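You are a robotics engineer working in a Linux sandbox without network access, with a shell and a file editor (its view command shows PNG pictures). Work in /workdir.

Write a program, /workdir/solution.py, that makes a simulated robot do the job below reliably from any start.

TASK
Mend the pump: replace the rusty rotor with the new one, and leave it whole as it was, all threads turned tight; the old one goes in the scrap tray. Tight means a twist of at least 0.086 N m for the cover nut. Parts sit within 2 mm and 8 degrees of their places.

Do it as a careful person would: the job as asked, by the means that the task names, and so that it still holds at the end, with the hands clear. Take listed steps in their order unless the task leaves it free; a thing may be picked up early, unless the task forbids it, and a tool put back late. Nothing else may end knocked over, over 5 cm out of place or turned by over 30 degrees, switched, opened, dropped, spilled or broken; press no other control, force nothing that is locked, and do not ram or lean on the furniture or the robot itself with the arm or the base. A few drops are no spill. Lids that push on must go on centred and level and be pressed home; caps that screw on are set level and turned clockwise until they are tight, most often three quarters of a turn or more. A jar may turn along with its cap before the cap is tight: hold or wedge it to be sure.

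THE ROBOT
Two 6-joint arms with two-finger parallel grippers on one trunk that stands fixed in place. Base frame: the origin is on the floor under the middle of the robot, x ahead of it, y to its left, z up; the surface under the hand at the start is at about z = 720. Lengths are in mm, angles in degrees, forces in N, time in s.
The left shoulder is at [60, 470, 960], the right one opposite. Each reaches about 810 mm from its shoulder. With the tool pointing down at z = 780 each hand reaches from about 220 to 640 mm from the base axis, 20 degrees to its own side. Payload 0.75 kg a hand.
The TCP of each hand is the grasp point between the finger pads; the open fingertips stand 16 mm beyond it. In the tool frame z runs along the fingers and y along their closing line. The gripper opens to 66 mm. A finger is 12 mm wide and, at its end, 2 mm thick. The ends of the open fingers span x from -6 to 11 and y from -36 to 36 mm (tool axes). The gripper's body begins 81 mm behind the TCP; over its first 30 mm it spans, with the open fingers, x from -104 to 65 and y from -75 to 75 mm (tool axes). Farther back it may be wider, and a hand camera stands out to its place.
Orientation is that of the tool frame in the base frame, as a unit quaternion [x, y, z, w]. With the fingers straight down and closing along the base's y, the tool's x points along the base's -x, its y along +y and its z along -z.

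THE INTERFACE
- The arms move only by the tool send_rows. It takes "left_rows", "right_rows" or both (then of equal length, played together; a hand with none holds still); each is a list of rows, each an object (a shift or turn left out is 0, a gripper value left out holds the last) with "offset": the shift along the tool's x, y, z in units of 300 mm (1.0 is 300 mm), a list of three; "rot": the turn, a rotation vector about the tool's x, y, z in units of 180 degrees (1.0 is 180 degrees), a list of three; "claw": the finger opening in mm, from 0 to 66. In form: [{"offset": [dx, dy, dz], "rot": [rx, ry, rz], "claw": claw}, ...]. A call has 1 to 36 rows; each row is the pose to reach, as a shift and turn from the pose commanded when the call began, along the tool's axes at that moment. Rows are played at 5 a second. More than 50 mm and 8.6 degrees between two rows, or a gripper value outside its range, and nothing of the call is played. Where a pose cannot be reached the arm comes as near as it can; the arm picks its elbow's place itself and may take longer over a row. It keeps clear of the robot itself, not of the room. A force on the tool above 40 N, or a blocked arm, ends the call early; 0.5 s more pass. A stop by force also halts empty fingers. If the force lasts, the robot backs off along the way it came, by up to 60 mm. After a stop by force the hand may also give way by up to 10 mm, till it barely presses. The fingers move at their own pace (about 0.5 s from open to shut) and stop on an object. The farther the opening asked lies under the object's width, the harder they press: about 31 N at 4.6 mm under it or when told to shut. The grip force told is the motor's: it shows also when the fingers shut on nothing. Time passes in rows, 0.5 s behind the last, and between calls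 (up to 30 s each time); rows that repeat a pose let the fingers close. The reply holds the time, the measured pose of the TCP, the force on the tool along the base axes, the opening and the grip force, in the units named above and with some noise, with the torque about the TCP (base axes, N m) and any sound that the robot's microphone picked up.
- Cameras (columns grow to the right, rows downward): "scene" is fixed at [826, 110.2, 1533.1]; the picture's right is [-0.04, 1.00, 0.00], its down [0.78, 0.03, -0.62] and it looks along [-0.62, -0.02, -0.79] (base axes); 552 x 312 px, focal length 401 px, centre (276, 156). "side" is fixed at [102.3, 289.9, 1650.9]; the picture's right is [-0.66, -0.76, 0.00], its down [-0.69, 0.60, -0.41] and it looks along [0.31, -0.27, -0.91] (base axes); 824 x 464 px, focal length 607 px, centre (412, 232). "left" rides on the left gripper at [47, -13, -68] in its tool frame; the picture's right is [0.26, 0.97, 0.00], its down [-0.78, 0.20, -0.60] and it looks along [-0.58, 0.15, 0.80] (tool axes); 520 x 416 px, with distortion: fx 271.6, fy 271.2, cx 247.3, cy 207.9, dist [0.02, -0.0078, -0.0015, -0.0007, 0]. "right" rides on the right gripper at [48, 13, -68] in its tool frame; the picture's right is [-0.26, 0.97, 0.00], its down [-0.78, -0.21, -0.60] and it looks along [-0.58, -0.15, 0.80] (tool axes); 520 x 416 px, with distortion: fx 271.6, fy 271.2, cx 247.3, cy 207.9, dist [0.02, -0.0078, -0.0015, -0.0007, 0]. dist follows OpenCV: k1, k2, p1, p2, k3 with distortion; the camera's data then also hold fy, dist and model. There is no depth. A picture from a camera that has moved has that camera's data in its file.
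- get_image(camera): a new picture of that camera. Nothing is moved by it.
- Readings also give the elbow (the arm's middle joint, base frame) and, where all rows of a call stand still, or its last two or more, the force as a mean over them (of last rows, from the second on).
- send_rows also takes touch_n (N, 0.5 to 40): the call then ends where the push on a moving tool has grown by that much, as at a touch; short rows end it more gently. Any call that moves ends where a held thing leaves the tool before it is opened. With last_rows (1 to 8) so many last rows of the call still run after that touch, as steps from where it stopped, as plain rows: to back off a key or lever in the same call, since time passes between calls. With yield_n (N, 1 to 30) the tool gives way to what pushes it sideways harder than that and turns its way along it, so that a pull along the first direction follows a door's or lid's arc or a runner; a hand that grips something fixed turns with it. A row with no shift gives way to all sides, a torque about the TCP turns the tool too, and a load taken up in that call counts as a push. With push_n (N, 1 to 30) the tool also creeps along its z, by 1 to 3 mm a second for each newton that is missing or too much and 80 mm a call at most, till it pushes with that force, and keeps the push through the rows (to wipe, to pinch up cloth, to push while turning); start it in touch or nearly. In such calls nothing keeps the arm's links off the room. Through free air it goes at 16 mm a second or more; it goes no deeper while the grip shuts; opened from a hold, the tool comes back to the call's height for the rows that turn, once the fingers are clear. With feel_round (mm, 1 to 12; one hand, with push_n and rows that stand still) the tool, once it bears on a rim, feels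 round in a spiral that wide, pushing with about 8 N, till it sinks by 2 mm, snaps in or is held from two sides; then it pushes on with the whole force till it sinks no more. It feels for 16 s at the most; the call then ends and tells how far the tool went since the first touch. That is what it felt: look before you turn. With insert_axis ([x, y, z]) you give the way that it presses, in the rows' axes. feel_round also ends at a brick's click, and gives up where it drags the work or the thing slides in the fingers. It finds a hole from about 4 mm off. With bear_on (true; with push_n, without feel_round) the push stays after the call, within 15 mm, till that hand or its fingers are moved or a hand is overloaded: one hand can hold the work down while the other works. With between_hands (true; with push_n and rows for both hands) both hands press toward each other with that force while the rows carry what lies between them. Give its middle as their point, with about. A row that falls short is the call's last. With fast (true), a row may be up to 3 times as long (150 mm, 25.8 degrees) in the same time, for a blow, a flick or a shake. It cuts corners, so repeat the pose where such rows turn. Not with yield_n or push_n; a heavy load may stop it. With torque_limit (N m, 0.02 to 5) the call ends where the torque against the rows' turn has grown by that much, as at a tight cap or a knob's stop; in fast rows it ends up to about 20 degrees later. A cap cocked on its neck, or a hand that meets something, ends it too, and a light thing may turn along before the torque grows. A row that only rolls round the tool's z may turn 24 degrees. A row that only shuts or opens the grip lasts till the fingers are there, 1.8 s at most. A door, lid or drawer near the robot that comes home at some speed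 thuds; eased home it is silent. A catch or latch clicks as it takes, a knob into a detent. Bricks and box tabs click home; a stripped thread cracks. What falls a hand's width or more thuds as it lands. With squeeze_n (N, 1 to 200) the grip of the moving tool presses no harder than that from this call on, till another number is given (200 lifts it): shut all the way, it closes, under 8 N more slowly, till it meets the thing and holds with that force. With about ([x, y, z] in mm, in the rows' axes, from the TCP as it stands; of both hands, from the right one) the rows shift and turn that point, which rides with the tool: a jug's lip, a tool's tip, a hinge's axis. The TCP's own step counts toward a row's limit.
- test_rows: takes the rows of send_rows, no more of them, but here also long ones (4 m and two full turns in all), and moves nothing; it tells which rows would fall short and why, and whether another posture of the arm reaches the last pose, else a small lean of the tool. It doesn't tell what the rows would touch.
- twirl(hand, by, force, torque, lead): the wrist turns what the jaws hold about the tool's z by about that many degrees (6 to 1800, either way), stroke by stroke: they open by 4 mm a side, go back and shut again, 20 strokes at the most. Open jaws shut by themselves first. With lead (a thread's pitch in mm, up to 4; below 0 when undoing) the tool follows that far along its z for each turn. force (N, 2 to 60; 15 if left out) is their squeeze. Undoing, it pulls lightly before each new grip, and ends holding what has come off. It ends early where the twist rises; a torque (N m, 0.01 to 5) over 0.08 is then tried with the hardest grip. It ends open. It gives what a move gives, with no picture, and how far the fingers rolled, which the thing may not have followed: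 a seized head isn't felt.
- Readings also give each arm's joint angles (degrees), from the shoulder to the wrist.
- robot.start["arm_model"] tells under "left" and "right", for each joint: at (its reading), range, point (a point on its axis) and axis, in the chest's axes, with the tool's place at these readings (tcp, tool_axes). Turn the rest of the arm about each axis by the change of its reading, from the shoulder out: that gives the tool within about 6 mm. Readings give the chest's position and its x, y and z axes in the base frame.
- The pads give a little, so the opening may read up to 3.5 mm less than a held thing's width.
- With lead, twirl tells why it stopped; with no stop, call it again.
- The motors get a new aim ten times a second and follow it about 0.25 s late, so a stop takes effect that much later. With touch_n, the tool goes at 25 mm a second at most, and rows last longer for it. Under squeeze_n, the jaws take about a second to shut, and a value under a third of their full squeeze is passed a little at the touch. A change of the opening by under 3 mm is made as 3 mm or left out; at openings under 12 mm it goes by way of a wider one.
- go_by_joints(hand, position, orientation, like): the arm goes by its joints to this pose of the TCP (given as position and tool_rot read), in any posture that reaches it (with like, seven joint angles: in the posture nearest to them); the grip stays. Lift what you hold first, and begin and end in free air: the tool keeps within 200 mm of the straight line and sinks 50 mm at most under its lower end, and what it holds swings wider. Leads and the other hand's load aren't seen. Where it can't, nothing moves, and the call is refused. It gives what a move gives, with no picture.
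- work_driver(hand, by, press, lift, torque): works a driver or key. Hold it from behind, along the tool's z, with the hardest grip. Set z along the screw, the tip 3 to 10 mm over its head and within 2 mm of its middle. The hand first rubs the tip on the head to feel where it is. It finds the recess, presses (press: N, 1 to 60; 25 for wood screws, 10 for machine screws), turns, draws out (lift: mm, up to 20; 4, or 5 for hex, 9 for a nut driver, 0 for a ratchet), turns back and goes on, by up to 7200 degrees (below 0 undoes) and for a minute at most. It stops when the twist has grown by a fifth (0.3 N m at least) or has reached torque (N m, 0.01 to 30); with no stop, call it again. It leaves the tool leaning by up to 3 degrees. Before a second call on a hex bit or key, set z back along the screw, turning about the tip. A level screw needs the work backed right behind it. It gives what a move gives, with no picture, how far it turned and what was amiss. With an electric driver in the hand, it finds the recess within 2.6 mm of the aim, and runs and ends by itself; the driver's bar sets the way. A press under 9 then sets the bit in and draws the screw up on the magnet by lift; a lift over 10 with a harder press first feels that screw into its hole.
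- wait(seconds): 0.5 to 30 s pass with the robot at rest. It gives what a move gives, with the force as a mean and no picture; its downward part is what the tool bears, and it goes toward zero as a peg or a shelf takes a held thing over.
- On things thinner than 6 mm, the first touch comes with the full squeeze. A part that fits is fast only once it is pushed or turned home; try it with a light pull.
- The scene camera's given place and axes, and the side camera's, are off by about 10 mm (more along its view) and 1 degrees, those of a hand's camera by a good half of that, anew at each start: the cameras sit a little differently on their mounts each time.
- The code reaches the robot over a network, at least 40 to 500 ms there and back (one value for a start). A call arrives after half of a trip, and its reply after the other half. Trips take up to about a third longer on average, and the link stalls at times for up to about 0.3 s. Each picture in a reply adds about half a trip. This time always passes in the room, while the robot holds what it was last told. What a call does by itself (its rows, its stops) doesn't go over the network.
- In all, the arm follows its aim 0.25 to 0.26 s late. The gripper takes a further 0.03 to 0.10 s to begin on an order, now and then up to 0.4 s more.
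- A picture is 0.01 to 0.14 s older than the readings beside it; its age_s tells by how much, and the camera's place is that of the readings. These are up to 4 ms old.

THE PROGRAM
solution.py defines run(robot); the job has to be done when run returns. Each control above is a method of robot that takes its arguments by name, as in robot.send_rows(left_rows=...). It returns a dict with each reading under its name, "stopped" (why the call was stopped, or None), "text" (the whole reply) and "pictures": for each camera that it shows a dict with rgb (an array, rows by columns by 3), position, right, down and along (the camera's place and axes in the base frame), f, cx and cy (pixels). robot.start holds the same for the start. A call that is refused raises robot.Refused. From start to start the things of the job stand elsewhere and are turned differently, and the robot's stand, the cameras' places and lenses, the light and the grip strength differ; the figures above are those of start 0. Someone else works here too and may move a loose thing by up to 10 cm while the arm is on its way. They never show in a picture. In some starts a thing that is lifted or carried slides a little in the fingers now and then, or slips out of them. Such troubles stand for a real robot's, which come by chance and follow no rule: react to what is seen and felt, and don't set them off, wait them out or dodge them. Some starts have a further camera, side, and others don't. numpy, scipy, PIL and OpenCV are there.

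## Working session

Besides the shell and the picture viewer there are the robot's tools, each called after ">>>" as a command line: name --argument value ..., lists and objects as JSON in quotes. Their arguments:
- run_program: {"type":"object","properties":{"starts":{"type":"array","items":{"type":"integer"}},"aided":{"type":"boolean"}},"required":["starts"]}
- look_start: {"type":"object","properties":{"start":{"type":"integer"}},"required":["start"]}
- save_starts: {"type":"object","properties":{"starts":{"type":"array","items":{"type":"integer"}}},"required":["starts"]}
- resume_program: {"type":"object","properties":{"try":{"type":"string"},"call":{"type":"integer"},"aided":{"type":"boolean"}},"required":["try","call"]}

Start 0 reads:
t: 0.0
left_position: [411.7, 339.0, 1079.2]
left_tool_rot: [0.001, 1.0, 0.002, -0.005]
left_contact_force: [-0.6, -0.1, -1.0]
left_torque: [-0.03, -0.04, 0.02]
left_width: 66.0
left_grasp_force: 0.0
left_joint angles: [20.4, 3.7, 0.0, 81.9, 0.0, 95.2, 20.2]
left_elbow: [134.0, 442.9, 1255.9]
right_position: [288.1, -29.6, 1041.7]
right_tool_rot: [-0.002, 1.0, -0.006, -0.003]
right_contact_force: [-0.1, 0.3, 0.2]
right_torque: [0.01, 0.0, 0.0]
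right_width: 66.0
right_grasp_force: 0.1
right_joint angles: [62.6, 30.5, 0.0, 49.2, 0.0, 101.1, 62.4]
right_elbow: [154.0, -289.1, 1188.0]
chest position: [-0.0, -0.1, 960.0]
chest axes: [[1.0, 0.0, 0.0], [0.0, 1.0, 0.0], [0.0, 0.0, 1.0]]
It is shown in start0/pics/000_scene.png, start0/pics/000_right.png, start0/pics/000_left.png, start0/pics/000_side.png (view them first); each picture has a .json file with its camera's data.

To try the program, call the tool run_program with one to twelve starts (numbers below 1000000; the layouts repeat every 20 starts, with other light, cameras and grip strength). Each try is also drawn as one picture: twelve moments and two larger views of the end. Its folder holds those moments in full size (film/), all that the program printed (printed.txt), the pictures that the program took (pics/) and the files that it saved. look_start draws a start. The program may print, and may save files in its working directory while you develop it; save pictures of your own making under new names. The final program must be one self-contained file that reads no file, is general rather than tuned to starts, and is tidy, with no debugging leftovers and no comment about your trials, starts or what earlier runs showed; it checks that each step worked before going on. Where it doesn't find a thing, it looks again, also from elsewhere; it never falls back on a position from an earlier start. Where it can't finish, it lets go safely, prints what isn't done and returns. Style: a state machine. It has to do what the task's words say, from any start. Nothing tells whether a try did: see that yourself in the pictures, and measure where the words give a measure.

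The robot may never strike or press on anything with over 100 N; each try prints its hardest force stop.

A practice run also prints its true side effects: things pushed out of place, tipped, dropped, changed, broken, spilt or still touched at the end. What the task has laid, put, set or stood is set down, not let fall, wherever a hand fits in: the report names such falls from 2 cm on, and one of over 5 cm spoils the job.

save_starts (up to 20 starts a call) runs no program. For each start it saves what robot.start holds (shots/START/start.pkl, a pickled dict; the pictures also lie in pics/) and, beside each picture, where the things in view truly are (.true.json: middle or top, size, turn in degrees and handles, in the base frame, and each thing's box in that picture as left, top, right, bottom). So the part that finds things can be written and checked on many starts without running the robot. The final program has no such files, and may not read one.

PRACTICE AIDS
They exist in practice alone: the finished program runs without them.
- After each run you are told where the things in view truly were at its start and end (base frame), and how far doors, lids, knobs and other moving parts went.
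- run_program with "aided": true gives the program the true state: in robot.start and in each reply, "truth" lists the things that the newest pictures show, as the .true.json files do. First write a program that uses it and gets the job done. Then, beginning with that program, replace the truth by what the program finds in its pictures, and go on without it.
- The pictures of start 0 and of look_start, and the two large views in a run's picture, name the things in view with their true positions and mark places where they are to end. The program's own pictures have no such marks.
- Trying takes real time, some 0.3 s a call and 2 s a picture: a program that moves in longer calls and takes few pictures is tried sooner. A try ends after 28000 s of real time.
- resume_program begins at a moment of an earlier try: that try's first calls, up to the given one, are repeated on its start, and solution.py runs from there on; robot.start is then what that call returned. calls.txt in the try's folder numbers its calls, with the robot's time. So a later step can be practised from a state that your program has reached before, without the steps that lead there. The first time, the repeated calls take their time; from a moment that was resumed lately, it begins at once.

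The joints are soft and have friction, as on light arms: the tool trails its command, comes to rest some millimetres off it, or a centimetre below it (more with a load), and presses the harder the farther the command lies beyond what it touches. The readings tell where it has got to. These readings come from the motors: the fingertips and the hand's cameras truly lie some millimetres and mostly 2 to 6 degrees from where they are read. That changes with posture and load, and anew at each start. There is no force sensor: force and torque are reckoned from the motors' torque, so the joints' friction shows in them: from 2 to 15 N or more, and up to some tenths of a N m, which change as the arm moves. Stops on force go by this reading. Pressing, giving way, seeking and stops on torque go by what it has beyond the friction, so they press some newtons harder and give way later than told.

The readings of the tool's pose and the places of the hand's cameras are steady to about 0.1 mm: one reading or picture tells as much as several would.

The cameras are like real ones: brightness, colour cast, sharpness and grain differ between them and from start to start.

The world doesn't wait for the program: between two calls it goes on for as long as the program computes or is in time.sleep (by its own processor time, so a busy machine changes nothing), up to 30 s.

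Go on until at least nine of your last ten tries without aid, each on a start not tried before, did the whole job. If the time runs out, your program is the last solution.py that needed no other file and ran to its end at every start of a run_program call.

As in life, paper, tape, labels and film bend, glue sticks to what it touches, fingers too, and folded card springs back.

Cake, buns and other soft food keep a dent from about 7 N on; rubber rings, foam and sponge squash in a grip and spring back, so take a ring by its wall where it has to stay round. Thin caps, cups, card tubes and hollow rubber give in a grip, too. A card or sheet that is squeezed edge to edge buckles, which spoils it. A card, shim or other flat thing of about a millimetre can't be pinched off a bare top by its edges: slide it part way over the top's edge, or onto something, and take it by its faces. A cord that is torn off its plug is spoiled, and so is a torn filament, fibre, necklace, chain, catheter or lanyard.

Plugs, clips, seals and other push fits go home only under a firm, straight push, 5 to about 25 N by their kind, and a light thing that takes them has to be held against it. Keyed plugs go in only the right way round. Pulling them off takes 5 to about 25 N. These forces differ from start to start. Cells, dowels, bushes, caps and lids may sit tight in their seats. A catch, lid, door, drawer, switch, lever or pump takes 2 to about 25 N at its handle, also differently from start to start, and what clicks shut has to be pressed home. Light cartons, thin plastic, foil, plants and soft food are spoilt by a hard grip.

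```bash
cd /workdir; ls -laR . | head -50; for f in start0/pics/*.json; do echo $f; cat $f; echo; done; nproc; free -g; python3 -V
```

```text
.:
total 16
drwxr-xr-x  4 agent agent 4096 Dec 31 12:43 .
drwxr-xr-x 22 root  root  4096 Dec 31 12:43 ..
drwxr-xr-x  2 agent agent 4096 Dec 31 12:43 pics
drwxr-xr-x  3 agent agent 4096 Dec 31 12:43 start0

./pics:
total 8
drwxr-xr-x 2 agent agent 4096 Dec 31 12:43 .
drwxr-xr-x 4 agent agent 4096 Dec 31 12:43 ..

./start0:
total 12
drwxr-xr-x 3 agent agent 4096 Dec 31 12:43 .
drwxr-xr-x 4 agent agent 4096 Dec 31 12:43 ..
drwxr-xr-x 2 agent agent 4096 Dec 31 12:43 pics

./start0/pics:
total 1460
drwxr-xr-x 2 agent agent   4096 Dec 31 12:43 .
drwxr-xr-x 3 agent agent   4096 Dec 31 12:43 ..
-rw-r--r-- 1 agent agent    274 Jan  1  1970 000_left.json
-rw-r--r-- 1 agent agent 313403 Jan  1  1970 000_left.png
-rw-r--r-- 1 agent agent    275 Jan  1  1970 000_right.json
-rw-r--r-- 1 agent agent 330202 Jan  1  1970 000_right.png
-rw-r--r-- 1 agent agent    194 Jan  1  1970 000_scene.json
-rw-r--r-- 1 agent agent 224856 Jan  1  1970 000_scene.png
-rw-r--r-- 1 agent agent    197 Jan  1  1970 000_side.json
-rw-r--r-- 1 agent agent 595996 Jan  1  1970 000_side.png
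start0/pics/000_left.json
{"position": [364.1, 327.0, 1147.2], "right": [-0.2546, 0.9671, 0.0054], "down": [0.7829, 0.2029, 0.5881], "along": [0.5676, 0.1539, -0.8087], "f": 271.6, "cx": 247.3, "cy": 207.9, "fy": 271.2, "dist": [0.02, -0.0078, -0.0015, -0.0007, 0], "model": "radial", "age_s": 0.051}
start0/pics/000_right.json
{"position": [241.4, -16.9, 1110.4], "right": [0.2522, 0.9675, -0.0148], "down": [0.7806, -0.1945, 0.594], "along": [0.5719, -0.1614, -0.8043], "f": 271.6, "cx": 247.3, "cy": 207.9, "fy": 271.2, "dist": [0.02, -0.0078, -0.0015, -0.0007, 0], "model": "radial", "age_s": 0.036}
start0/pics/000_scene.json
{"position": [826.0, 110.2, 1533.1], "right": [-0.035, 0.9994, 0.0], "down": [0.7846, 0.0274, -0.6194], "along": [-0.619, -0.0217, -0.7851], "f": 400.7, "cx": 276.0, "cy": 156.0, "age_s": 0.067}
start0/pics/000_side.json
{"position": [102.3, 289.9, 1650.9], "right": [-0.6553, -0.7554, 0.0], "down": [-0.6899, 0.5985, -0.4072], "along": [0.3076, -0.2668, -0.9133], "f": 606.7, "cx": 412.0, "cy": 232.0, "age_s": 0.068}
2
               total        used        free      shared  buff/cache   available
Mem:               3           0           3           0           0           3
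Swap:              0           0           0
Python 3.13.15
```

View /workdir/start0/pics/000_scene.png

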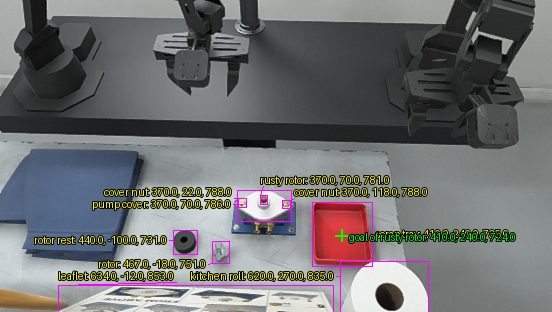

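View /workdir/start0/pics/000_right.png

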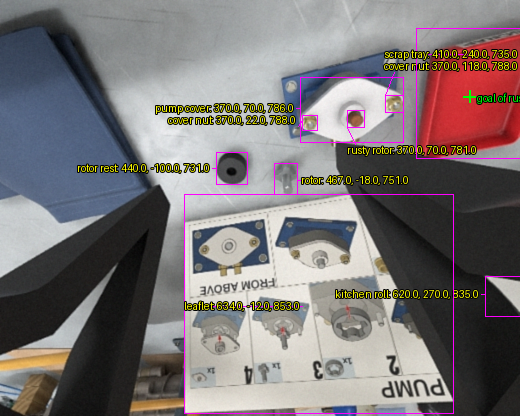

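View /workdir/start0/pics/000_left.png

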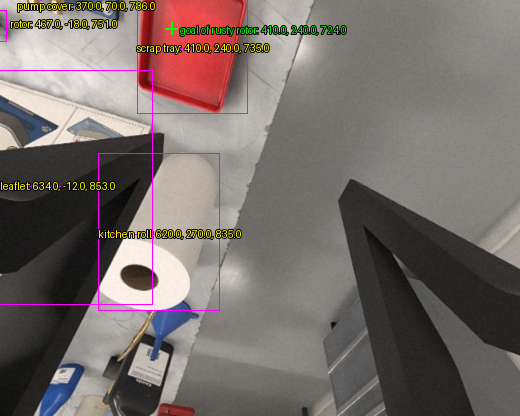

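View /workdir/start0/pics/000_side.png

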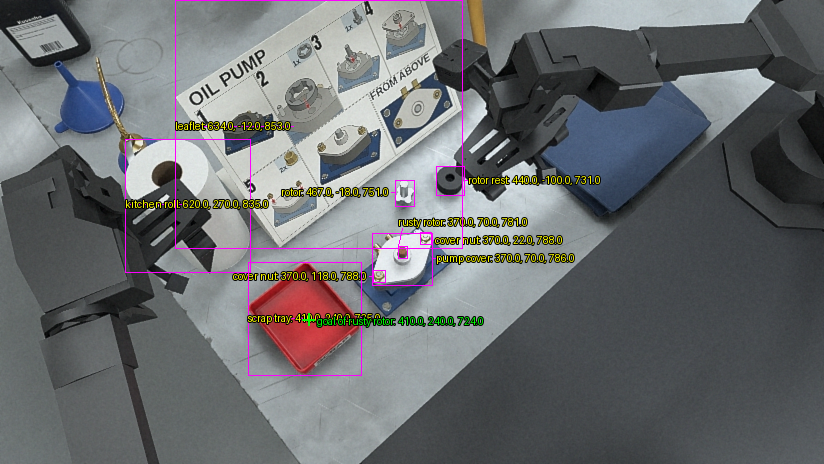

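>>> save_starts --starts '[0,1,2,3,4,5,6,7,8,9,10,11,12,13,14,15,16,17,18,19]'

```text
shots/0: start.pkl, pics/000_scene.true.json, pics/000_right.true.json, pics/000_left.true.json, pics/000_side.true.json
shots/1: start.pkl, pics/000_scene.true.json, pics/000_right.true.json, pics/000_left.true.json, pics/000_side.true.json
shots/2: start.pkl, pics/000_scene.true.json, pics/000_right.true.json, pics/000_left.true.json, pics/000_side.true.json
shots/3: start.pkl, pics/000_scene.true.json, pics/000_right.true.json, pics/000_left.true.json, pics/000_side.true.json
shots/4: start.pkl, pics/000_scene.true.json, pics/000_right.true.json, pics/000_left.true.json, pics/000_side.true.json
shots/5: start.pkl, pics/000_scene.true.json, pics/000_right.true.json, pics/000_left.true.json, pics/000_side.true.json
shots/6: start.pkl, pics/000_scene.true.json, pics/000_right.true.json, pics/000_left.true.json, pics/000_side.true.json
shots/7: start.pkl, pics/000_scene.true.json, pics/000_right.true.json, pics/000_left.true.json, pics/000_side.true.json
shots/8: start.pkl, pics/000_scene.true.json, pics/000_right.true.json, pics/000_left.true.json, pics/000_side.true.json
shots/9: start.pkl, pics/000_scene.true.json, pics/000_right.true.json, pics/000_left.true.json, pics/000_side.true.json
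shots/10: start.pkl, pics/000_scene.true.json, pics/000_right.true.json, pics/000_left.true.json, pics/000_side.true.json
shots/11: start.pkl, pics/000_scene.true.json, pics/000_right.true.json, pics/000_left.true.json, pics/000_side.true.json
shots/12: start.pkl, pics/000_scene.true.json, pics/000_right.true.json, pics/000_left.true.json, pics/000_side.true.json
shots/13: start.pkl, pics/000_scene.true.json, pics/000_right.true.json, pics/000_left.true.json, pics/000_side.true.json
shots/14: start.pkl, pics/000_scene.true.json, pics/000_right.true.json, pics/000_left.true.json, pics/000_side.true.json
shots/15: start.pkl, pics/000_scene.true.json, pics/000_right.true.json, pics/000_left.true.json, pics/000_side.true.json
shots/16: start.pkl, pics/000_scene.true.json, pics/000_right.true.json, pics/000_left.true.json, pics/000_side.true.json
shots/17: start.pkl, pics/000_scene.true.json, pics/000_right.true.json, pics/000_left.true.json, pics/000_side.true.json
shots/18: start.pkl, pics/000_scene.true.json, pics/000_right.true.json, pics/000_left.true.json, pics/000_side.true.json
shots/19: start.pkl, pics/000_scene.true.json, pics/000_right.true.json, pics/000_left.true.json, pics/000_side.true.json
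```

```bash
cd /workdir; ls shots/0 shots/0/pics; cat shots/0/pics/000_side.true.json; echo; python3 -c "
import pickle
d=pickle.load(open('shots/0/start.pkl','rb'))
for k,v in d.items():
    if k=='pictures':
        for c,p in v.items(): print(c,{a:(b.shape if hasattr(b,'shape') and a=='rgb' else b) for a,b in p.items()})
    else: print(k,':',v)
"; pip list 2>/dev/null
```

```text
shots/0:
pics
start.pkl

shots/0/pics:
000_left.json
000_left.png
000_left.true.json
000_right.json
000_right.png
000_right.true.json
000_scene.json
000_scene.png
000_scene.true.json
000_side.json
000_side.png
000_side.true.json
{"time_s": 0.0, "things": [{"name": "rotor", "centre": [467.0, -18.0, 751.0], "size": [36.0, 36.0, 62.0], "yaw": -99.0, "tilt": 0, "foot_top_z": [720.0, 782.0], "box": [395, 180, 414, 206]}, {"name": "pump cover", "centre": [370.0, 70.0, 786.0], "size": [119.0, 74.0, 24.0], "yaw": -90.0, "tilt": 0, "foot_top_z": [774.0, 798.0], "box": [372, 233, 432, 285]}, {"name": "cover nut", "centre": [370.0, 118.0, 788.0], "size": [17.0, 17.0, 11.0], "yaw": -90.0, "tilt": 0, "foot_top_z": [782.0, 793.0], "box": [373, 270, 385, 282]}, {"name": "cover nut", "centre": [370.0, 22.0, 788.0], "size": [17.0, 17.0, 11.0], "yaw": -90.0, "tilt": 0, "foot_top_z": [782.0, 793.0], "box": [420, 232, 431, 244]}, {"name": "rusty rotor", "centre": [370.0, 70.0, 781.0], "size": [36.0, 36.0, 62.0], "yaw": -90.0, "tilt": 0, "foot_top_z": [750.0, 812.0], "box": [398, 246, 407, 258]}, {"name": "scrap", "top": [410.0, 240.0, 724.0], "size": [114.0, 134.0], "yaw": -90.0}, {"name": "kitchen roll", "centre": [620.0, 270.0, 835.0], "size": [112.0, 112.0, 230.0], "yaw": 90.0, "tilt": 0, "foot_top_z": [720.0, 950.0], "box": [125, 139, 250, 272]}, {"name": "rotor rest", "centre": [440.0, -100.0, 731.0], "size":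 [48.0, 48.0, 22.0], "yaw": -90.0, "tilt": 0, "foot_top_z": [720.0, 742.0], "box": [436, 166, 464, 195]}, {"name": "scrap tray", "centre": [410.0, 240.0, 735.0], "size": [120.0, 140.0, 30.0], "yaw": -90.0, "tilt": 0, "foot_top_z": [720.0, 750.0], "box": [248, 262, 361, 375]}, {"name": "leaflet", "centre": [634.0, -12.0, 853.0], "size": [420.0, 193.0, 265.0], "yaw": -90.0, "tilt": 0, "foot_top_z": [720.0, 985.0], "box": [175, 0, 462, 248]}]}
stopped : None
text : t: 0.0
left_position: [411.7, 339.0, 1079.2]
left_tool_rot: [0.001, 1.0, 0.002, -0.005]
left_contact_force: [-0.6, -0.1, -1.0]
left_torque: [-0.03, -0.04, 0.02]
left_width: 66.0
left_grasp_force: 0.0
left_joint angles: [20.4, 3.7, 0.0, 81.9, 0.0, 95.2, 20.2]
left_elbow: [134.0, 442.9, 1255.9]
right_position: [288.1, -29.6, 1041.7]
right_tool_rot: [-0.002, 1.0, -0.006, -0.003]
right_contact_force: [-0.1, 0.3, 0.2]
right_torque: [0.01, 0.0, 0.0]
right_width: 66.0
right_grasp_force: 0.1
right_joint angles: [62.6, 30.5, 0.0, 49.2, 0.0, 101.1, 62.4]
right_elbow: [154.0, -289.1, 1188.0]
chest position: [-0.0, -0.1, 960.0]
chest axes: [[1.0, 0.0, 0.0], [0.0, 1.0, 0.0], [0.0, 0.0, 1.0]]
t : 0.0
left_position : [411.7, 339.0, 1079.2]
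left_tool_rot : [0.001, 1.0, 0.002, -0.005]
left_contact_force : [-0.6, -0.1, -1.0]
left_torque : [-0.03, -0.04, 0.02]
left_width : 66.0
left_grasp_force : 0.0
left_joint angles : [20.4, 3.7, 0.0, 81.9, 0.0, 95.2, 20.2]
left_elbow : [134.0, 442.9, 1255.9]
right_position : [288.1, -29.6, 1041.7]
right_tool_rot : [-0.002, 1.0, -0.006, -0.003]
right_contact_force : [-0.1, 0.3, 0.2]
right_torque : [0.01, 0.0, 0.0]
right_width : 66.0
right_grasp_force : 0.1
right_joint angles : [62.6, 30.5, 0.0, 49.2, 0.0, 101.1, 62.4]
right_elbow : [154.0, -289.1, 1188.0]
chest position : [-0.0, -0.1, 960.0]
chest axes : [[1.0, 0.0, 0.0], [0.0, 1.0, 0.0], [0.0, 0.0, 1.0]]
scene {'position': array([ 826. ,  110.2, 1533.1]), 'right': array([-0.035 ,  0.9994,  0.    ]), 'down': array([ 0.7846,  0.0274, -0.6194]), 'along': array([-0.619 , -0.0217, -0.7851]), 'f': 400.7, 'cx': 276.0, 'cy': 156.0, 'age_s': 0.067, 'rgb': (312, 552, 3)}
right {'position': array([ 241.4,  -16.9, 1110.4]), 'right': array([ 0.2522,  0.9675, -0.0148]), 'down': array([ 0.7806, -0.1945,  0.594 ]), 'along': array([ 0.5719, -0.1614, -0.8043]), 'f': 271.6, 'cx': 247.3, 'cy': 207.9, 'fy': 271.2, 'dist': array([ 0.02  , -0.0078, -0.0015, -0.0007,  0.    ]), 'model': 'radial', 'age_s': 0.036, 'rgb': (416, 520, 3)}
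left {'position': array([ 364.1,  327. , 1147.2]), 'right': array([-0.2546,  0.9671,  0.0054]), 'down': array([0.7829, 0.2029, 0.5881]), 'along': array([ 0.5676,  0.1539, -0.8087]), 'f': 271.6, 'cx': 247.3, 'cy': 207.9, 'fy': 271.2, 'dist': array([ 0.02  , -0.0078, -0.0015, -0.0007,  0.    ]), 'model': 'radial', 'age_s': 0.051, 'rgb': (416, 520, 3)}
side {'position': array([ 102.3,  289.9, 1650.9]), 'right': array([-0.6553, -0.7554,  0.    ]), 'down': array([-0.6899,  0.5985, -0.4072]), 'along': array([ 0.3076, -0.2668, -0.9133]), 'f': 606.7, 'cx': 412.0, 'cy': 232.0, 'age_s': 0.068, 'rgb': (464, 824, 3)}
arm_model : {'left': {'at': [20.42, 3.66, 0.01, 81.86, 0.04, 95.19, 20.24], 'range': [[-175.0, 175.0], [-104.0, 70.0], [0.0, 0.0], [2.0, 178.0], [-175.0, 175.0], [-105.0, 126.0], [-175.0, 175.0]], 'point': [[60.0, 470.0, -48.0], [60.0, 470.0, 0.0], [60.0, 470.0, 0.0], [133.6, 442.6, 295.6], [320.5, 373.0, 311.2], [413.9, 338.3, 319.0], [412.7, 338.6, 214.3]], 'axis': [[0.0, 0.0, -1.0], [0.3488, 0.9372, 0.0], [0.0, 0.0, 0.0], [0.3488, 0.9372, 0.0], [-0.9343, 0.3478, -0.0781], [0.3489, 0.9372, -0.0008], [0.0119, -0.0036, 0.9999]], 'slides': [False, False, False, False, False, False, False], 'tcp': [411.6, 339.0, 119.3], 'tool_axes': [[-0.9999, 0.0023, 0.0111], [0.0023, 1.0, 0.0036], [-0.0111, 0.0036, -0.9999]]}, 'right': {'at': [62.59, 30.54, 0.01, 49.21, 0.04, 101.06, 62.39], 'range': [[-175.0, 175.0], [-104.0, 70.0], [0.0, 0.0], [2.0, 178.0], [-175.0, 175.0], [-105.0, 126.0], [-175.0, 175.0]], 'point': [[60.0, -470.0, -48.1], [60.0, -470.0, 0.0], [60.0, -470.0, 0.0], [153.8, -289.1, 228.1], [244.4, -114.4, 263.7], [289.7, -27.1, 281.5], [289.0, -28.4, 176.8]], 'axis': [[0.0, 0.0, 1.0], [-0.8877, 0.4604, 0.0], [0.0, 0.0, 0.0], [-0.8877, 0.4604, 0.0], [0.453, 0.8735, 0.178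], [-0.8878, 0.4603, 0.0007], [-0.0071, -0.0122, -0.9999]], 'slides': [False, False, False, False, False, False, False], 'tcp': [288.4, -29.5, 81.8], 'tool_axes': [[-1.0, -0.0028, 0.0063], [-0.0029, 0.9999, -0.0122], [-0.0063, -0.0122, -0.9999]]}}
```

```bash
cd /workdir; cat > util.py <<'E'
import pickle,json,glob,numpy as np
def truth(s):
    T={}
    for f in sorted(glob.glob(f'shots/{s}/pics/*.true.json')):
        for t in json.load(open(f))['things']:
            k=(t['name'],tuple(t.get('centre',t.get('top'))))
            T[k]=t
    return list(T.values())
def start(s): return pickle.load(open(f'shots/{s}/start.pkl','rb'))
E
python3 -c "
from util import *
for s in range(20):
    d=start(s)
    print('==',s,list(d['pictures']),d['left_position'],d['right_position'],d['chest position'], d['pictures']['scene']['position'],d['pictures']['scene']['rgb'].shape,d['pictures']['right']['rgb'].shape,d['pictures']['right']['f'])
    for t in sorted(truth(s),key=lambda t:t['name']): print('  ',t['name'],t.get('centre',t.get('top')),t['size'],t['yaw'],t.get('tilt'),t.get('foot_top_z'))
"; python3 -c "import cv2,scipy,numpy;print(cv2.__version__,scipy.__version__,numpy.__version__)"; python3 -c "import torch"; python3 -c "import sklearn"; which gcc g++ cc
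```

```text
== 0 ['scene', 'right', 'left', 'side'] [411.7, 339.0, 1079.2] [288.1, -29.6, 1041.7] [-0.0, -0.1, 960.0] [ 826.   110.2 1533.1] (312, 552, 3) (416, 520, 3) 271.6
   cover nut [370.0, 118.0, 788.0] [17.0, 17.0, 11.0] -90.0 0 [782.0, 793.0]
   cover nut [370.0, 22.0, 788.0] [17.0, 17.0, 11.0] -90.0 0 [782.0, 793.0]
   kitchen roll [620.0, 270.0, 835.0] [112.0, 112.0, 230.0] 90.0 0 [720.0, 950.0]
   leaflet [634.0, -12.0, 853.0] [420.0, 193.0, 265.0] -90.0 0 [720.0, 985.0]
   pump cover [370.0, 70.0, 786.0] [119.0, 74.0, 24.0] -90.0 0 [774.0, 798.0]
   rotor [467.0, -18.0, 751.0] [36.0, 36.0, 62.0] -99.0 0 [720.0, 782.0]
   rotor rest [440.0, -100.0, 731.0] [48.0, 48.0, 22.0] -90.0 0 [720.0, 742.0]
   rusty rotor [370.0, 70.0, 781.0] [36.0, 36.0, 62.0] -90.0 0 [750.0, 812.0]
   scrap [410.0, 240.0, 724.0] [114.0, 134.0] -90.0 None None
   scrap tray [410.0, 240.0, 735.0] [120.0, 140.0, 30.0] -90.0 0 [720.0, 750.0]
== 1 ['scene', 'right', 'left', 'side'] [310.1, 171.3, 1058.1] [323.8, -143.3, 1045.4] [-0.0, -0.0, 960.1] [-143.6 -404.8 1415.7] (312, 552, 3) (416, 520, 3) 271.6
   cover nut [320.0, 68.0, 788.0] [17.0, 17.0, 11.0] -90.0 0 [782.0, 793.0]
   cover nut [320.0, -28.0, 788.0] [17.0, 17.0, 11.0] -90.0 0 [782.0, 793.0]
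   folded blue shorts [279.0, -462.0, 744.0] [317.0, 278.0, 16.0] -89.0 0 [733.0, 754.0]
   folded blue shorts [283.0, -458.0, 728.0] [317.0, 278.0, 16.0] -91.0 0 [717.0, 738.0]
   kitchen roll [570.0, 220.0, 835.0] [112.0, 112.0, 230.0] 90.0 0 [720.0, 950.0]
   leaflet [584.0, -62.0, 853.0] [420.0, 193.0, 265.0] -90.0 0 [720.0, 985.0]
   pump cover [320.0, 20.0, 786.0] [119.0, 74.0, 24.0] -90.0 0 [774.0, 798.0]
   rotor [383.0, -211.0, 751.0] [36.0, 36.0, 62.0] 112.0 0 [720.0, 782.0]
   rotor rest [426.0, -181.0, 731.0] [48.0, 48.0, 22.0] -129.0 0 [720.0, 742.0]
   rusty rotor [320.0, 20.0, 781.0] [36.0, 36.0, 62.0] -90.0 0 [750.0, 812.0]
   scrap [360.0, 190.0, 724.0] [114.0, 134.0] -90.0 None None
   scrap tray [360.0, 190.0, 735.0] [120.0, 140.0, 30.0] -90.0 0 [720.0, 750.0]
== 2 ['scene', 'right', 'left', 'side'] [304.9, 180.2, 1078.7] [319.2, -153.6, 1061.2] [0.3, -0.1, 959.9] [-102.6  540.6 1317.5] (312, 552, 3) (416, 520, 3) 271.6
   cover nut [370.0, 68.0, 788.0] [17.0, 17.0, 11.0] -90.0 0 [782.0, 793.0]
   cover nut [370.0, -28.0, 788.0] [17.0, 17.0, 11.0] -90.0 0 [782.0, 793.0]
   folded blue shorts [329.0, -462.0, 744.0] [317.0, 278.0, 16.0] -89.0 0 [733.0, 754.0]
   folded blue shorts [333.0, -458.0, 728.0] [317.0, 278.0, 16.0] -91.0 0 [717.0, 738.0]
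   kitchen roll [620.0, 220.0, 835.0] [112.0, 112.0, 230.0] 90.0 0 [720.0, 950.0]
   leaflet [634.0, -62.0, 853.0] [420.0, 193.0, 265.0] -90.0 0 [720.0, 985.0]
   pump cover [370.0, 20.0, 786.0] [119.0, 74.0, 24.0] -90.0 0 [774.0, 798.0]
   rotor [328.0, -213.0, 751.0] [36.0, 36.0, 62.0] 35.0 0 [720.0, 782.0]
   rotor rest [318.0, -172.0, 731.0] [48.0, 48.0, 22.0] -115.0 0 [720.0, 742.0]
   rusty rotor [370.0, 20.0, 781.0] [36.0, 36.0, 62.0] -90.0 0 [750.0, 812.0]
   scrap [410.0, 190.0, 724.0] [114.0, 134.0] -90.0 None None
   scrap tray [410.0, 190.0, 735.0] [120.0, 140.0, 30.0] -90.0 0 [720.0, 750.0]
== 3 ['scene', 'right', 'left', 'side'] [332.1, 123.4, 1031.0] [393.5, -141.2, 962.4] [0.2, 0.1, 960.1] [ 704.8  457.1 1448.9] (312, 552, 3) (416, 520, 3) 271.6
   cover nut [420.0, 68.0, 788.0] [17.0, 17.0, 11.0] -90.0 0 [782.0, 793.0]
   cover nut [420.0, -28.0, 788.0] [17.0, 17.0, 11.0] -90.0 0 [782.0, 793.0]
   folded blue shorts [379.0, -462.0, 744.0] [317.0, 278.0, 16.0] -89.0 0 [733.0, 754.0]
   folded blue shorts [383.0, -458.0, 728.0] [317.0, 278.0, 16.0] -91.0 0 [717.0, 738.0]
   kitchen roll [670.0, 220.0, 835.0] [112.0, 112.0, 230.0] 90.0 0 [720.0, 950.0]
   leaflet [684.0, -62.0, 853.0] [420.0, 193.0, 265.0] -90.0 0 [720.0, 985.0]
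   pump cover [420.0, 20.0, 786.0] [119.0, 74.0, 24.0] -90.0 0 [774.0, 798.0]
   rotor [425.0, -210.0, 751.0] [36.0, 36.0, 62.0] 125.0 0 [720.0, 782.0]
   rotor rest [490.0, -150.0, 731.0] [48.0, 48.0, 22.0] -90.0 0 [720.0, 742.0]
   rusty rotor [420.0, 20.0, 781.0] [36.0, 36.0, 62.0] -90.0 0 [750.0, 812.0]
   scrap [460.0, 190.0, 724.0] [114.0, 134.0] -90.0 None None
   scrap tray [460.0, 190.0, 735.0] [120.0, 140.0, 30.0] -90.0 0 [720.0, 750.0]
== 4 ['scene', 'right', 'left', 'side'] [327.6, 135.6, 1020.6] [340.7, -96.5, 1021.9] [0.1, -0.1, 959.9] [  65.4  662.6 1288.9] (312, 552, 3) (416, 520, 3) 271.6
   cover nut [320.0, 68.0, 788.0] [17.0, 17.0, 11.0] -90.0 0 [782.0, 793.0]
   cover nut [320.0, -28.0, 788.0] [17.0, 17.0, 11.0] -90.0 0 [782.0, 793.0]
   kitchen roll [570.0, 220.0, 835.0] [112.0, 112.0, 230.0] 90.0 0 [720.0, 950.0]
   leaflet [584.0, -62.0, 853.0] [420.0, 193.0, 265.0] -90.0 0 [720.0, 985.0]
   pump cover [320.0, 20.0, 786.0] [119.0, 74.0, 24.0] -90.0 0 [774.0, 798.0]
   rotor [414.0, -134.0, 751.0] [36.0, 36.0, 62.0] 167.0 0 [720.0, 782.0]
   rotor rest [393.0, -193.0, 731.0] [48.0, 48.0, 22.0] -74.0 0 [720.0, 742.0]
   rusty rotor [320.0, 20.0, 781.0] [36.0, 36.0, 62.0] -90.0 0 [750.0, 812.0]
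   scrap [320.0, 168.0, 724.0] [114.0, 134.0] 177.0 None None
   scrap tray [320.0, 168.0, 735.0] [120.0, 140.0, 30.0] 177.0 0 [720.0, 750.0]
== 5 ['scene', 'right', 'left', 'side'] [444.4, 248.3, 988.0] [274.8, -92.9, 1055.9] [-0.0, 0.1, 959.8] [  48.   427.6 1535.3] (312, 552, 3) (416, 520, 3) 271.6
   cover nut [320.0, 68.0, 788.0] [17.0, 17.0, 11.0] -90.0 0 [782.0, 793.0]
   cover nut [320.0, -28.0, 788.0] [17.0, 17.0, 11.0] -90.0 0 [782.0, 793.0]
   kitchen roll [570.0, 220.0, 835.0] [112.0, 112.0, 230.0] 90.0 0 [720.0, 950.0]
   leaflet [584.0, -62.0, 853.0] [420.0, 193.0, 265.0] -90.0 0 [720.0, 985.0]
   oil can [770.0, 220.0, 813.0] [186.0, 78.0, 186.0] 160.0 0 [720.0, 906.0]
   pump cover [320.0, 20.0, 786.0] [119.0, 74.0, 24.0] -90.0 0 [774.0, 798.0]
   rotor [448.0, -197.0, 751.0] [36.0, 36.0, 62.0] 102.0 0 [720.0, 782.0]
   rotor rest [390.0, -150.0, 731.0] [48.0, 48.0, 22.0] -90.0 0 [720.0, 742.0]
   rusty rotor [320.0, 20.0, 781.0] [36.0, 36.0, 62.0] -90.0 0 [750.0, 812.0]
   scrap [360.0, 190.0, 724.0] [114.0, 134.0] -90.0 None None
   scrap tray [360.0, 190.0, 735.0] [120.0, 140.0, 30.0] -90.0 0 [720.0, 750.0]
== 6 ['scene', 'right', 'left', 'side'] [368.2, 198.6, 1035.3] [326.2, -138.2, 1017.7] [0.1, 0.1, 959.9] [ 844.9  -55.7 1535.7] (312, 552, 3) (416, 520, 3) 271.6
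   cover nut [420.0, 68.0, 788.0] [17.0, 17.0, 11.0] -90.0 0 [782.0, 793.0]
   cover nut [420.0, -28.0, 788.0] [17.0, 17.0, 11.0] -90.0 0 [782.0, 793.0]
   folded blue shorts [379.0, -462.0, 744.0] [317.0, 278.0, 16.0] -89.0 0 [733.0, 754.0]
   folded blue shorts [383.0, -458.0, 728.0] [317.0, 278.0, 16.0] -91.0 0 [717.0, 738.0]
   kitchen roll [670.0, 220.0, 835.0] [112.0, 112.0, 230.0] 90.0 0 [720.0, 950.0]
   leaflet [684.0, -62.0, 853.0] [420.0, 193.0, 265.0] -90.0 0 [720.0, 985.0]
   pump cover [420.0, 20.0, 786.0] [119.0, 74.0, 24.0] -90.0 0 [774.0, 798.0]
   rotor [361.0, -128.0, 751.0] [36.0, 36.0, 62.0] -91.0 0 [720.0, 782.0]
   rotor rest [405.0, -152.0, 731.0] [48.0, 48.0, 22.0] -78.0 0 [720.0, 742.0]
   rusty rotor [420.0, 20.0, 781.0] [36.0, 36.0, 62.0] -90.0 0 [750.0, 812.0]
   scrap [460.0, 190.0, 724.0] [114.0, 134.0] -90.0 None None
   scrap tray [460.0, 190.0, 735.0] [120.0, 140.0, 30.0] -90.0 0 [720.0, 750.0]
== 7 ['scene', 'right', 'left', 'side'] [337.2, 324.2, 1077.2] [353.7, 6.6, 959.5] [0.0, -0.0, 960.0] [ 716.2  413.5 1532.1] (312, 552, 3) (416, 520, 3) 271.6
   cover nut [370.0, 168.0, 788.0] [17.0, 17.0, 11.0] -90.0 0 [782.0, 793.0]
   cover nut [370.0, 72.0, 788.0] [17.0, 17.0, 11.0] -90.0 0 [782.0, 793.0]
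   folded blue shorts [329.0, -362.0, 744.0] [317.0, 278.0, 16.0] -89.0 0 [733.0, 754.0]
   folded blue shorts [333.0, -358.0, 728.0] [317.0, 278.0, 16.0] -91.0 0 [717.0, 738.0]
   kitchen roll [620.0, 320.0, 835.0] [112.0, 112.0, 230.0] 90.0 0 [720.0, 950.0]
   leaflet [647.0, 37.0, 853.0] [420.0, 193.0, 265.0] -91.0 0 [720.0, 985.0]
   pump cover [370.0, 120.0, 786.0] [119.0, 74.0, 24.0] -90.0 0 [774.0, 798.0]
   rotor [453.0, 103.0, 751.0] [36.0, 36.0, 62.0] -145.0 0 [720.0, 782.0]
   rotor rest [467.0, 61.0, 731.0] [48.0, 48.0, 22.0] -91.0 0 [720.0, 742.0]
   rusty rotor [370.0, 120.0, 781.0] [36.0, 36.0, 62.0] -90.0 0 [750.0, 812.0]
   scrap [410.0, 290.0, 724.0] [114.0, 134.0] -90.0 None None
   scrap tray [410.0, 290.0, 735.0] [120.0, 140.0, 30.0] -90.0 0 [720.0, 750.0]
== 8 ['scene', 'right', 'left', 'side'] [401.0, 428.7, 1059.7] [289.1, -22.4, 1046.3] [-0.1, 0.0, 960.0] [ -17.9  510.4 1558. ] (312, 552, 3) (416, 520, 3) 271.6
   cover nut [370.0, 168.0, 788.0] [17.0, 17.0, 11.0] -90.0 0 [782.0, 793.0]
   cover nut [370.0, 72.0, 788.0] [17.0, 17.0, 11.0] -90.0 0 [782.0, 793.0]
   folded blue shorts [329.0, -362.0, 744.0] [317.0, 278.0, 16.0] -89.0 0 [733.0, 754.0]
   folded blue shorts [333.0, -358.0, 728.0] [317.0, 278.0, 16.0] -91.0 0 [717.0, 738.0]
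   kitchen roll [620.0, 320.0, 835.0] [112.0, 112.0, 230.0] 90.0 0 [720.0, 950.0]
   leaflet [634.0, 38.0, 853.0] [420.0, 193.0, 265.0] -90.0 0 [720.0, 985.0]
   pump cover [370.0, 120.0, 786.0] [119.0, 74.0, 24.0] -90.0 0 [774.0, 798.0]
   rotor [454.0, 4.0, 751.0] [36.0, 36.0, 62.0] -5.0 0 [720.0, 782.0]
   rotor rest [440.0, -50.0, 731.0] [48.0, 48.0, 22.0] -90.0 0 [720.0, 742.0]
   rusty rotor [370.0, 120.0, 781.0] [36.0, 36.0, 62.0] -90.0 0 [750.0, 812.0]
   scrap [410.0, 290.0, 724.0] [114.0, 134.0] -90.0 None None
   scrap tray [410.0, 290.0, 735.0] [120.0, 140.0, 30.0] -90.0 0 [720.0, 750.0]
== 9 ['scene', 'right', 'left', 'side'] [322.3, 146.6, 1041.7] [330.9, -124.5, 988.2] [0.0, 0.0, 960.0] [ 135.6 -641.6 1306.1] (312, 552, 3) (416, 520, 3) 271.6
   cover nut [320.0, 68.0, 788.0] [17.0, 17.0, 11.0] -90.0 0 [782.0, 793.0]
   cover nut [320.0, -28.0, 788.0] [17.0, 17.0, 11.0] -90.0 0 [782.0, 793.0]
   folded blue shorts [279.0, -462.0, 744.0] [317.0, 278.0, 16.0] -89.0 0 [733.0, 754.0]
   folded blue shorts [283.0, -458.0, 728.0] [317.0, 278.0, 16.0] -91.0 0 [717.0, 738.0]
   kitchen roll [570.0, 220.0, 835.0] [112.0, 112.0, 230.0] 90.0 0 [720.0, 950.0]
   leaflet [584.0, -62.0, 853.0] [420.0, 193.0, 265.0] -90.0 0 [720.0, 985.0]
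   pump cover [320.0, 20.0, 786.0] [119.0, 74.0, 24.0] -90.0 0 [774.0, 798.0]
   rotor [448.0, -33.0, 751.0] [36.0, 36.0, 62.0] 47.0 0 [720.0, 782.0]
   rotor rest [390.0, -150.0, 731.0] [48.0, 48.0, 22.0] -90.0 0 [720.0, 742.0]
   rusty rotor [320.0, 20.0, 781.0] [36.0, 36.0, 62.0] -90.0 0 [750.0, 812.0]
   scrap [360.0, 190.0, 724.0] [114.0, 134.0] -90.0 None None
   scrap tray [360.0, 190.0, 735.0] [120.0, 140.0, 30.0] -90.0 0 [720.0, 750.0]
== 10 ['scene', 'right', 'left', 'side'] [354.5, 222.3, 1033.0] [347.0, -67.0, 986.0] [0.1, -0.1, 960.0] [-207.7 -396.5 1312. ] (312, 552, 3) (416, 520, 3) 271.6
   cover nut [320.0, 118.0, 788.0] [17.0, 17.0, 11.0] -90.0 0 [782.0, 793.0]
   cover nut [320.0, 22.0, 788.0] [17.0, 17.0, 11.0] -90.0 0 [782.0, 793.0]
   folded blue shorts [279.0, -412.0, 744.0] [317.0, 278.0, 16.0] -89.0 0 [733.0, 754.0]
   folded blue shorts [283.0, -408.0, 728.0] [317.0, 278.0, 16.0] -91.0 0 [717.0, 738.0]
   kitchen roll [570.0, 270.0, 835.0] [112.0, 112.0, 230.0] 90.0 0 [720.0, 950.0]
   leaflet [584.0, -12.0, 853.0] [420.0, 193.0, 265.0] -90.0 0 [720.0, 985.0]
   pump cover [320.0, 70.0, 786.0] [119.0, 74.0, 24.0] -90.0 0 [774.0, 798.0]
   rotor [425.0, -41.0, 751.0] [36.0, 36.0, 62.0] 122.0 0 [720.0, 782.0]
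   rotor rest [390.0, -100.0, 731.0] [48.0, 48.0, 22.0] -90.0 0 [720.0, 742.0]
   rusty rotor [320.0, 70.0, 781.0] [36.0, 36.0, 62.0] -90.0 0 [750.0, 812.0]
   scrap [360.0, 240.0, 724.0] [114.0, 134.0] -90.0 None None
   scrap tray [360.0, 240.0, 735.0] [120.0, 140.0, 30.0] -90.0 0 [720.0, 750.0]
== 11 ['scene', 'right', 'left', 'side'] [337.6, 107.5, 995.4] [327.2, -134.6, 1050.7] [-0.1, 0.2, 960.0] [ 185.2 -544.5 1485.6] (312, 552, 3) (416, 520, 3) 271.6
   cover nut [370.0, 18.0, 788.0] [17.0, 17.0, 11.0] -90.0 0 [782.0, 793.0]
   cover nut [370.0, -78.0, 788.0] [17.0, 17.0, 11.0] -90.0 0 [782.0, 793.0]
   kitchen roll [620.0, 170.0, 835.0] [112.0, 112.0, 230.0] 90.0 0 [720.0, 950.0]
   leaflet [634.0, -112.0, 853.0] [420.0, 193.0, 265.0] -90.0 0 [720.0, 985.0]
   pump cover [370.0, -30.0, 786.0] [119.0, 74.0, 24.0] -90.0 0 [774.0, 798.0]
   rotor [422.0, -232.0, 751.0] [36.0, 36.0, 62.0] 103.0 0 [720.0, 782.0]
   rotor rest [378.0, -233.0, 731.0] [48.0, 48.0, 22.0] -86.0 0 [720.0, 742.0]
   rusty rotor [370.0, -30.0, 781.0] [36.0, 36.0, 62.0] -90.0 0 [750.0, 812.0]
   scrap [410.0, 140.0, 724.0] [114.0, 134.0] -90.0 None None
   scrap tray [410.0, 140.0, 735.0] [120.0, 140.0, 30.0] -90.0 0 [720.0, 750.0]
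== 12 ['scene', 'right', 'left', 'side'] [331.7, 124.8, 1034.8] [367.2, -199.5, 1038.6] [0.0, 0.1, 959.9] [-105.3  461.2 1281.6] (312, 552, 3) (416, 520, 3) 271.6
   cover nut [420.0, 18.0, 788.0] [17.0, 17.0, 11.0] -90.0 0 [782.0, 793.0]
   cover nut [420.0, -78.0, 788.0] [17.0, 17.0, 11.0] -90.0 0 [782.0, 793.0]
   folded blue shorts [379.0, -512.0, 744.0] [317.0, 278.0, 16.0] -89.0 0 [733.0, 754.0]
   folded blue shorts [384.0, -508.0, 728.0] [317.0, 278.0, 16.0] -91.0 0 [717.0, 738.0]
   kitchen roll [670.0, 170.0, 835.0] [112.0, 112.0, 230.0] 90.0 0 [720.0, 950.0]
   leaflet [684.0, -112.0, 853.0] [420.0, 193.0, 265.0] -90.0 0 [720.0, 985.0]
   pump cover [420.0, -30.0, 786.0] [119.0, 74.0, 24.0] -90.0 0 [774.0, 798.0]
   rotor [546.0, -91.0, 751.0] [36.0, 36.0, 62.0] 145.0 0 [720.0, 782.0]
   rotor rest [490.0, -200.0, 731.0] [48.0, 48.0, 22.0] -90.0 0 [720.0, 742.0]
   rusty rotor [420.0, -30.0, 781.0] [36.0, 36.0, 62.0] -90.0 0 [750.0, 812.0]
   scrap [460.0, 140.0, 724.0] [114.0, 134.0] -90.0 None None
   scrap tray [460.0, 140.0, 735.0] [120.0, 140.0, 30.0] -90.0 0 [720.0, 750.0]
== 13 ['scene', 'right', 'left', 'side'] [357.3, 217.8, 1069.9] [271.8, -100.5, 1060.3] [-0.1, 0.1, 960.0] [ 180.7 -590.3 1426.4] (312, 552, 3) (416, 520, 3) 271.6
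   cover nut [370.0, 68.0, 788.0] [17.0, 17.0, 11.0] -90.0 0 [782.0, 793.0]
   cover nut [370.0, -28.0, 788.0] [17.0, 17.0, 11.0] -90.0 0 [782.0, 793.0]
   kitchen roll [620.0, 220.0, 835.0] [112.0, 112.0, 230.0] 90.0 0 [720.0, 950.0]
   leaflet [634.0, -62.0, 853.0] [420.0, 193.0, 265.0] -90.0 0 [720.0, 985.0]
   pump cover [370.0, 20.0, 786.0] [119.0, 74.0, 24.0] -90.0 0 [774.0, 798.0]
   rotor [299.0, -55.0, 751.0] [36.0, 36.0, 62.0] -77.0 0 [720.0, 782.0]
   rotor rest [440.0, -150.0, 731.0] [48.0, 48.0, 22.0] -90.0 0 [720.0, 742.0]
   rusty rotor [370.0, 20.0, 781.0] [36.0, 36.0, 62.0] -90.0 0 [750.0, 812.0]
   scrap [410.0, 190.0, 724.0] [114.0, 134.0] -90.0 None None
   scrap tray [410.0, 190.0, 735.0] [120.0, 140.0, 30.0] -90.0 0 [720.0, 750.0]
== 14 ['scene', 'right', 'left', 'side'] [330.5, 126.6, 999.6] [374.4, -186.4, 997.4] [-0.1, 0.0, 960.0] [-128.9 -474.5 1366.1] (312, 552, 3) (416, 520, 3) 271.6
   cover nut [370.0, 18.0, 788.0] [17.0, 17.0, 11.0] -90.0 0 [782.0, 793.0]
   cover nut [370.0, -78.0, 788.0] [17.0, 17.0, 11.0] -90.0 0 [782.0, 793.0]
   folded blue shorts [329.0, -512.0, 744.0] [317.0, 278.0, 16.0] -89.0 0 [733.0, 754.0]
   folded blue shorts [334.0, -508.0, 728.0] [317.0, 278.0, 16.0] -91.0 0 [717.0, 738.0]
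   kitchen roll [620.0, 170.0, 835.0] [112.0, 112.0, 230.0] 90.0 0 [720.0, 950.0]
   leaflet [634.0, -112.0, 853.0] [420.0, 193.0, 265.0] -90.0 0 [720.0, 985.0]
   pump cover [370.0, -30.0, 786.0] [119.0, 74.0, 24.0] -90.0 0 [774.0, 798.0]
   rotor [384.0, -250.0, 751.0] [36.0, 36.0, 62.0] -53.0 0 [720.0, 782.0]
   rotor rest [440.0, -200.0, 731.0] [48.0, 48.0, 22.0] -90.0 0 [720.0, 742.0]
   rusty rotor [370.0, -30.0, 781.0] [36.0, 36.0, 62.0] -90.0 0 [750.0, 812.0]
   scrap [410.0, 140.0, 724.0] [114.0, 134.0] -90.0 None None
   scrap tray [410.0, 140.0, 735.0] [120.0, 140.0, 30.0] -90.0 0 [720.0, 750.0]
== 15 ['scene', 'right', 'left', 'side'] [332.7, 122.5, 996.9] [369.8, -195.4, 991.6] [-0.1, 0.0, 959.9] [ 630.3  511.2 1416. ] (312, 552, 3) (416, 520, 3) 271.6
   cover nut [420.0, 18.0, 788.0] [17.0, 17.0, 11.0] -90.0 0 [782.0, 793.0]
   cover nut [420.0, -78.0, 788.0] [17.0, 17.0, 11.0] -90.0 0 [782.0, 793.0]
   folded blue shorts [379.0, -512.0, 744.0] [317.0, 278.0, 16.0] -89.0 0 [733.0, 754.0]
   folded blue shorts [383.0, -508.0, 728.0] [317.0, 278.0, 16.0] -91.0 0 [717.0, 738.0]
   kitchen roll [670.0, 170.0, 835.0] [112.0, 112.0, 230.0] 90.0 0 [720.0, 950.0]
   leaflet [684.0, -112.0, 853.0] [420.0, 193.0, 265.0] -90.0 0 [720.0, 985.0]
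   pump cover [420.0, -30.0, 786.0] [119.0, 74.0, 24.0] -90.0 0 [774.0, 798.0]
   rotor [427.0, -189.0, 751.0] [36.0, 36.0, 62.0] 12.0 0 [720.0, 782.0]
   rotor rest [490.0, -200.0, 731.0] [48.0, 48.0, 22.0] -90.0 0 [720.0, 742.0]
   rusty rotor [420.0, -30.0, 781.0] [36.0, 36.0, 62.0] -90.0 0 [750.0, 812.0]
   scrap [460.0, 140.0, 724.0] [114.0, 134.0] -90.0 None None
   scrap tray [460.0, 140.0, 735.0] [120.0, 140.0, 30.0] -90.0 0 [720.0, 750.0]
== 16 ['scene', 'right', 'left', 'side'] [359.5, 214.2, 1032.9] [381.2, -172.0, 996.6] [-0.2, 0.1, 960.0] [-158.5 -505.4 1295.2] (312, 552, 3) (416, 520, 3) 271.6
   cover nut [320.0, 68.0, 788.0] [17.0, 17.0, 11.0] -90.0 0 [782.0, 793.0]
   cover nut [320.0, -28.0, 788.0] [17.0, 17.0, 11.0] -90.0 0 [782.0, 793.0]
   folded blue shorts [279.0, -462.0, 744.0] [317.0, 278.0, 16.0] -89.0 0 [733.0, 754.0]
   folded blue shorts [283.0, -458.0, 728.0] [317.0, 278.0, 16.0] -91.0 0 [717.0, 738.0]
   kitchen roll [570.0, 220.0, 835.0] [112.0, 112.0, 230.0] 90.0 0 [720.0, 950.0]
   leaflet [584.0, -62.0, 853.0] [420.0, 193.0, 265.0] -90.0 0 [720.0, 985.0]
   pump cover [320.0, 20.0, 786.0] [119.0, 74.0, 24.0] -90.0 0 [774.0, 798.0]
   rotor [436.0, -173.0, 751.0] [36.0, 36.0, 62.0] -74.0 0 [720.0, 782.0]
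   rotor rest [394.0, -173.0, 731.0] [48.0, 48.0, 22.0] -56.0 0 [720.0, 742.0]
   rusty rotor [320.0, 20.0, 781.0] [36.0, 36.0, 62.0] -90.0 0 [750.0, 812.0]
   scrap [360.0, 190.0, 724.0] [114.0, 134.0] -90.0 None None
   scrap tray [360.0, 190.0, 735.0] [120.0, 140.0, 30.0] -90.0 0 [720.0, 750.0]
== 17 ['scene', 'right', 'left', 'side'] [358.1, 216.0, 1057.2] [333.6, -118.8, 994.5] [0.1, 0.0, 960.0] [ 629.9  564.2 1390.5] (312, 552, 3) (416, 520, 3) 271.6
   cover nut [370.0, 68.0, 788.0] [17.0, 17.0, 11.0] -90.0 0 [782.0, 793.0]
   cover nut [370.0, -28.0, 788.0] [17.0, 17.0, 11.0] -90.0 0 [782.0, 793.0]
   folded blue shorts [329.0, -462.0, 744.0] [317.0, 278.0, 16.0] -89.0 0 [733.0, 754.0]
   folded blue shorts [333.0, -458.0, 728.0] [317.0, 278.0, 16.0] -91.0 0 [717.0, 738.0]
   kitchen roll [620.0, 220.0, 835.0] [112.0, 112.0, 230.0] 90.0 0 [720.0, 950.0]
   leaflet [634.0, -62.0, 853.0] [420.0, 193.0, 265.0] -90.0 0 [720.0, 985.0]
   pump cover [370.0, 20.0, 786.0] [119.0, 74.0, 24.0] -90.0 0 [774.0, 798.0]
   rotor [334.0, -123.0, 751.0] [36.0, 36.0, 62.0] -34.0 0 [720.0, 782.0]
   rotor rest [440.0, -150.0, 731.0] [48.0, 48.0, 22.0] -90.0 0 [720.0, 742.0]
   rusty rotor [370.0, 20.0, 781.0] [36.0, 36.0, 62.0] -90.0 0 [750.0, 812.0]
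   scrap [410.0, 190.0, 724.0] [114.0, 134.0] -90.0 None None
   scrap tray [410.0, 190.0, 735.0] [120.0, 140.0, 30.0] -90.0 0 [720.0, 750.0]
== 18 ['scene', 'right', 'left', 'side'] [337.1, 108.1, 1006.5] [319.2, -153.3, 1040.0] [-0.0, -0.1, 959.9] [ 164.4 -667.4 1341.6] (312, 552, 3) (416, 520, 3) 271.6
   cover nut [370.0, 18.0, 788.0] [17.0, 17.0, 11.0] -90.0 0 [782.0, 793.0]
   cover nut [370.0, -78.0, 788.0] [17.0, 17.0, 11.0] -90.0 0 [782.0, 793.0]
   kitchen roll [620.0, 170.0, 835.0] [112.0, 112.0, 230.0] 90.0 0 [720.0, 950.0]
   leaflet [634.0, -112.0, 853.0] [420.0, 193.0, 265.0] -90.0 0 [720.0, 985.0]
   pump cover [370.0, -30.0, 786.0] [119.0, 74.0, 24.0] -90.0 0 [774.0, 798.0]
   rotor [363.0, -145.0, 751.0] [36.0, 36.0, 62.0] 38.0 0 [720.0, 782.0]
   rotor rest [440.0, -200.0, 731.0] [48.0, 48.0, 22.0] -90.0 0 [720.0, 742.0]
   rusty rotor [370.0, -30.0, 781.0] [36.0, 36.0, 62.0] -90.0 0 [750.0, 812.0]
   scrap [410.0, 140.0, 724.0] [114.0, 134.0] -90.0 None None
   scrap tray [410.0, 140.0, 735.0] [120.0, 140.0, 30.0] -90.0 0 [720.0, 750.0]
== 19 ['scene', 'right', 'left', 'side'] [385.5, 290.3, 1003.3] [280.4, -73.7, 1059.0] [0.2, -0.1, 960.1] [ 171.6 -446.  1466.5] (312, 552, 3) (416, 520, 3) 271.6
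   cover nut [420.0, 118.0, 788.0] [17.0, 17.0, 11.0] -90.0 0 [782.0, 793.0]
   cover nut [420.0, 22.0, 788.0] [17.0, 17.0, 11.0] -90.0 0 [782.0, 793.0]
   kitchen roll [670.0, 270.0, 835.0] [112.0, 112.0, 230.0] 90.0 0 [720.0, 950.0]
   pump cover [420.0, 70.0, 786.0] [119.0, 74.0, 24.0] -90.0 0 [774.0, 798.0]
   rotor [417.0, -161.0, 751.0] [36.0, 36.0, 62.0] -148.0 0 [720.0, 782.0]
   rotor rest [490.0, -100.0, 731.0] [48.0, 48.0, 22.0] -90.0 0 [720.0, 742.0]
   rusty rotor [420.0, 70.0, 781.0] [36.0, 36.0, 62.0] -90.0 0 [750.0, 812.0]
   scrap [460.0, 240.0, 724.0] [114.0, 134.0] -90.0 None None
   scrap tray [460.0, 240.0, 735.0] [120.0, 140.0, 30.0] -90.0 0 [720.0, 750.0]
4.12.0 1.16.1 2.3.5Traceback (most recent call last):
  File "<string>", line 1, in <module>
    import torch
ModuleNotFoundError: No module named 'torch'
Traceback (most recent call last):
  File "<string>", line 1, in <module>
    import sklearn
ModuleNotFoundError: No module named 'sklearn'
which: no gcc in (/usr/local/sbin:/usr/local/bin:/usr/sbin:/usr/bin:/sbin:/bin)
which: no g++ in (/usr/local/sbin:/usr/local/bin:/usr/sbin:/usr/bin:/sbin:/bin)
which: no cc in (/usr/local/sbin:/usr/local/bin:/usr/sbin:/usr/bin:/sbin:/bin)
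```

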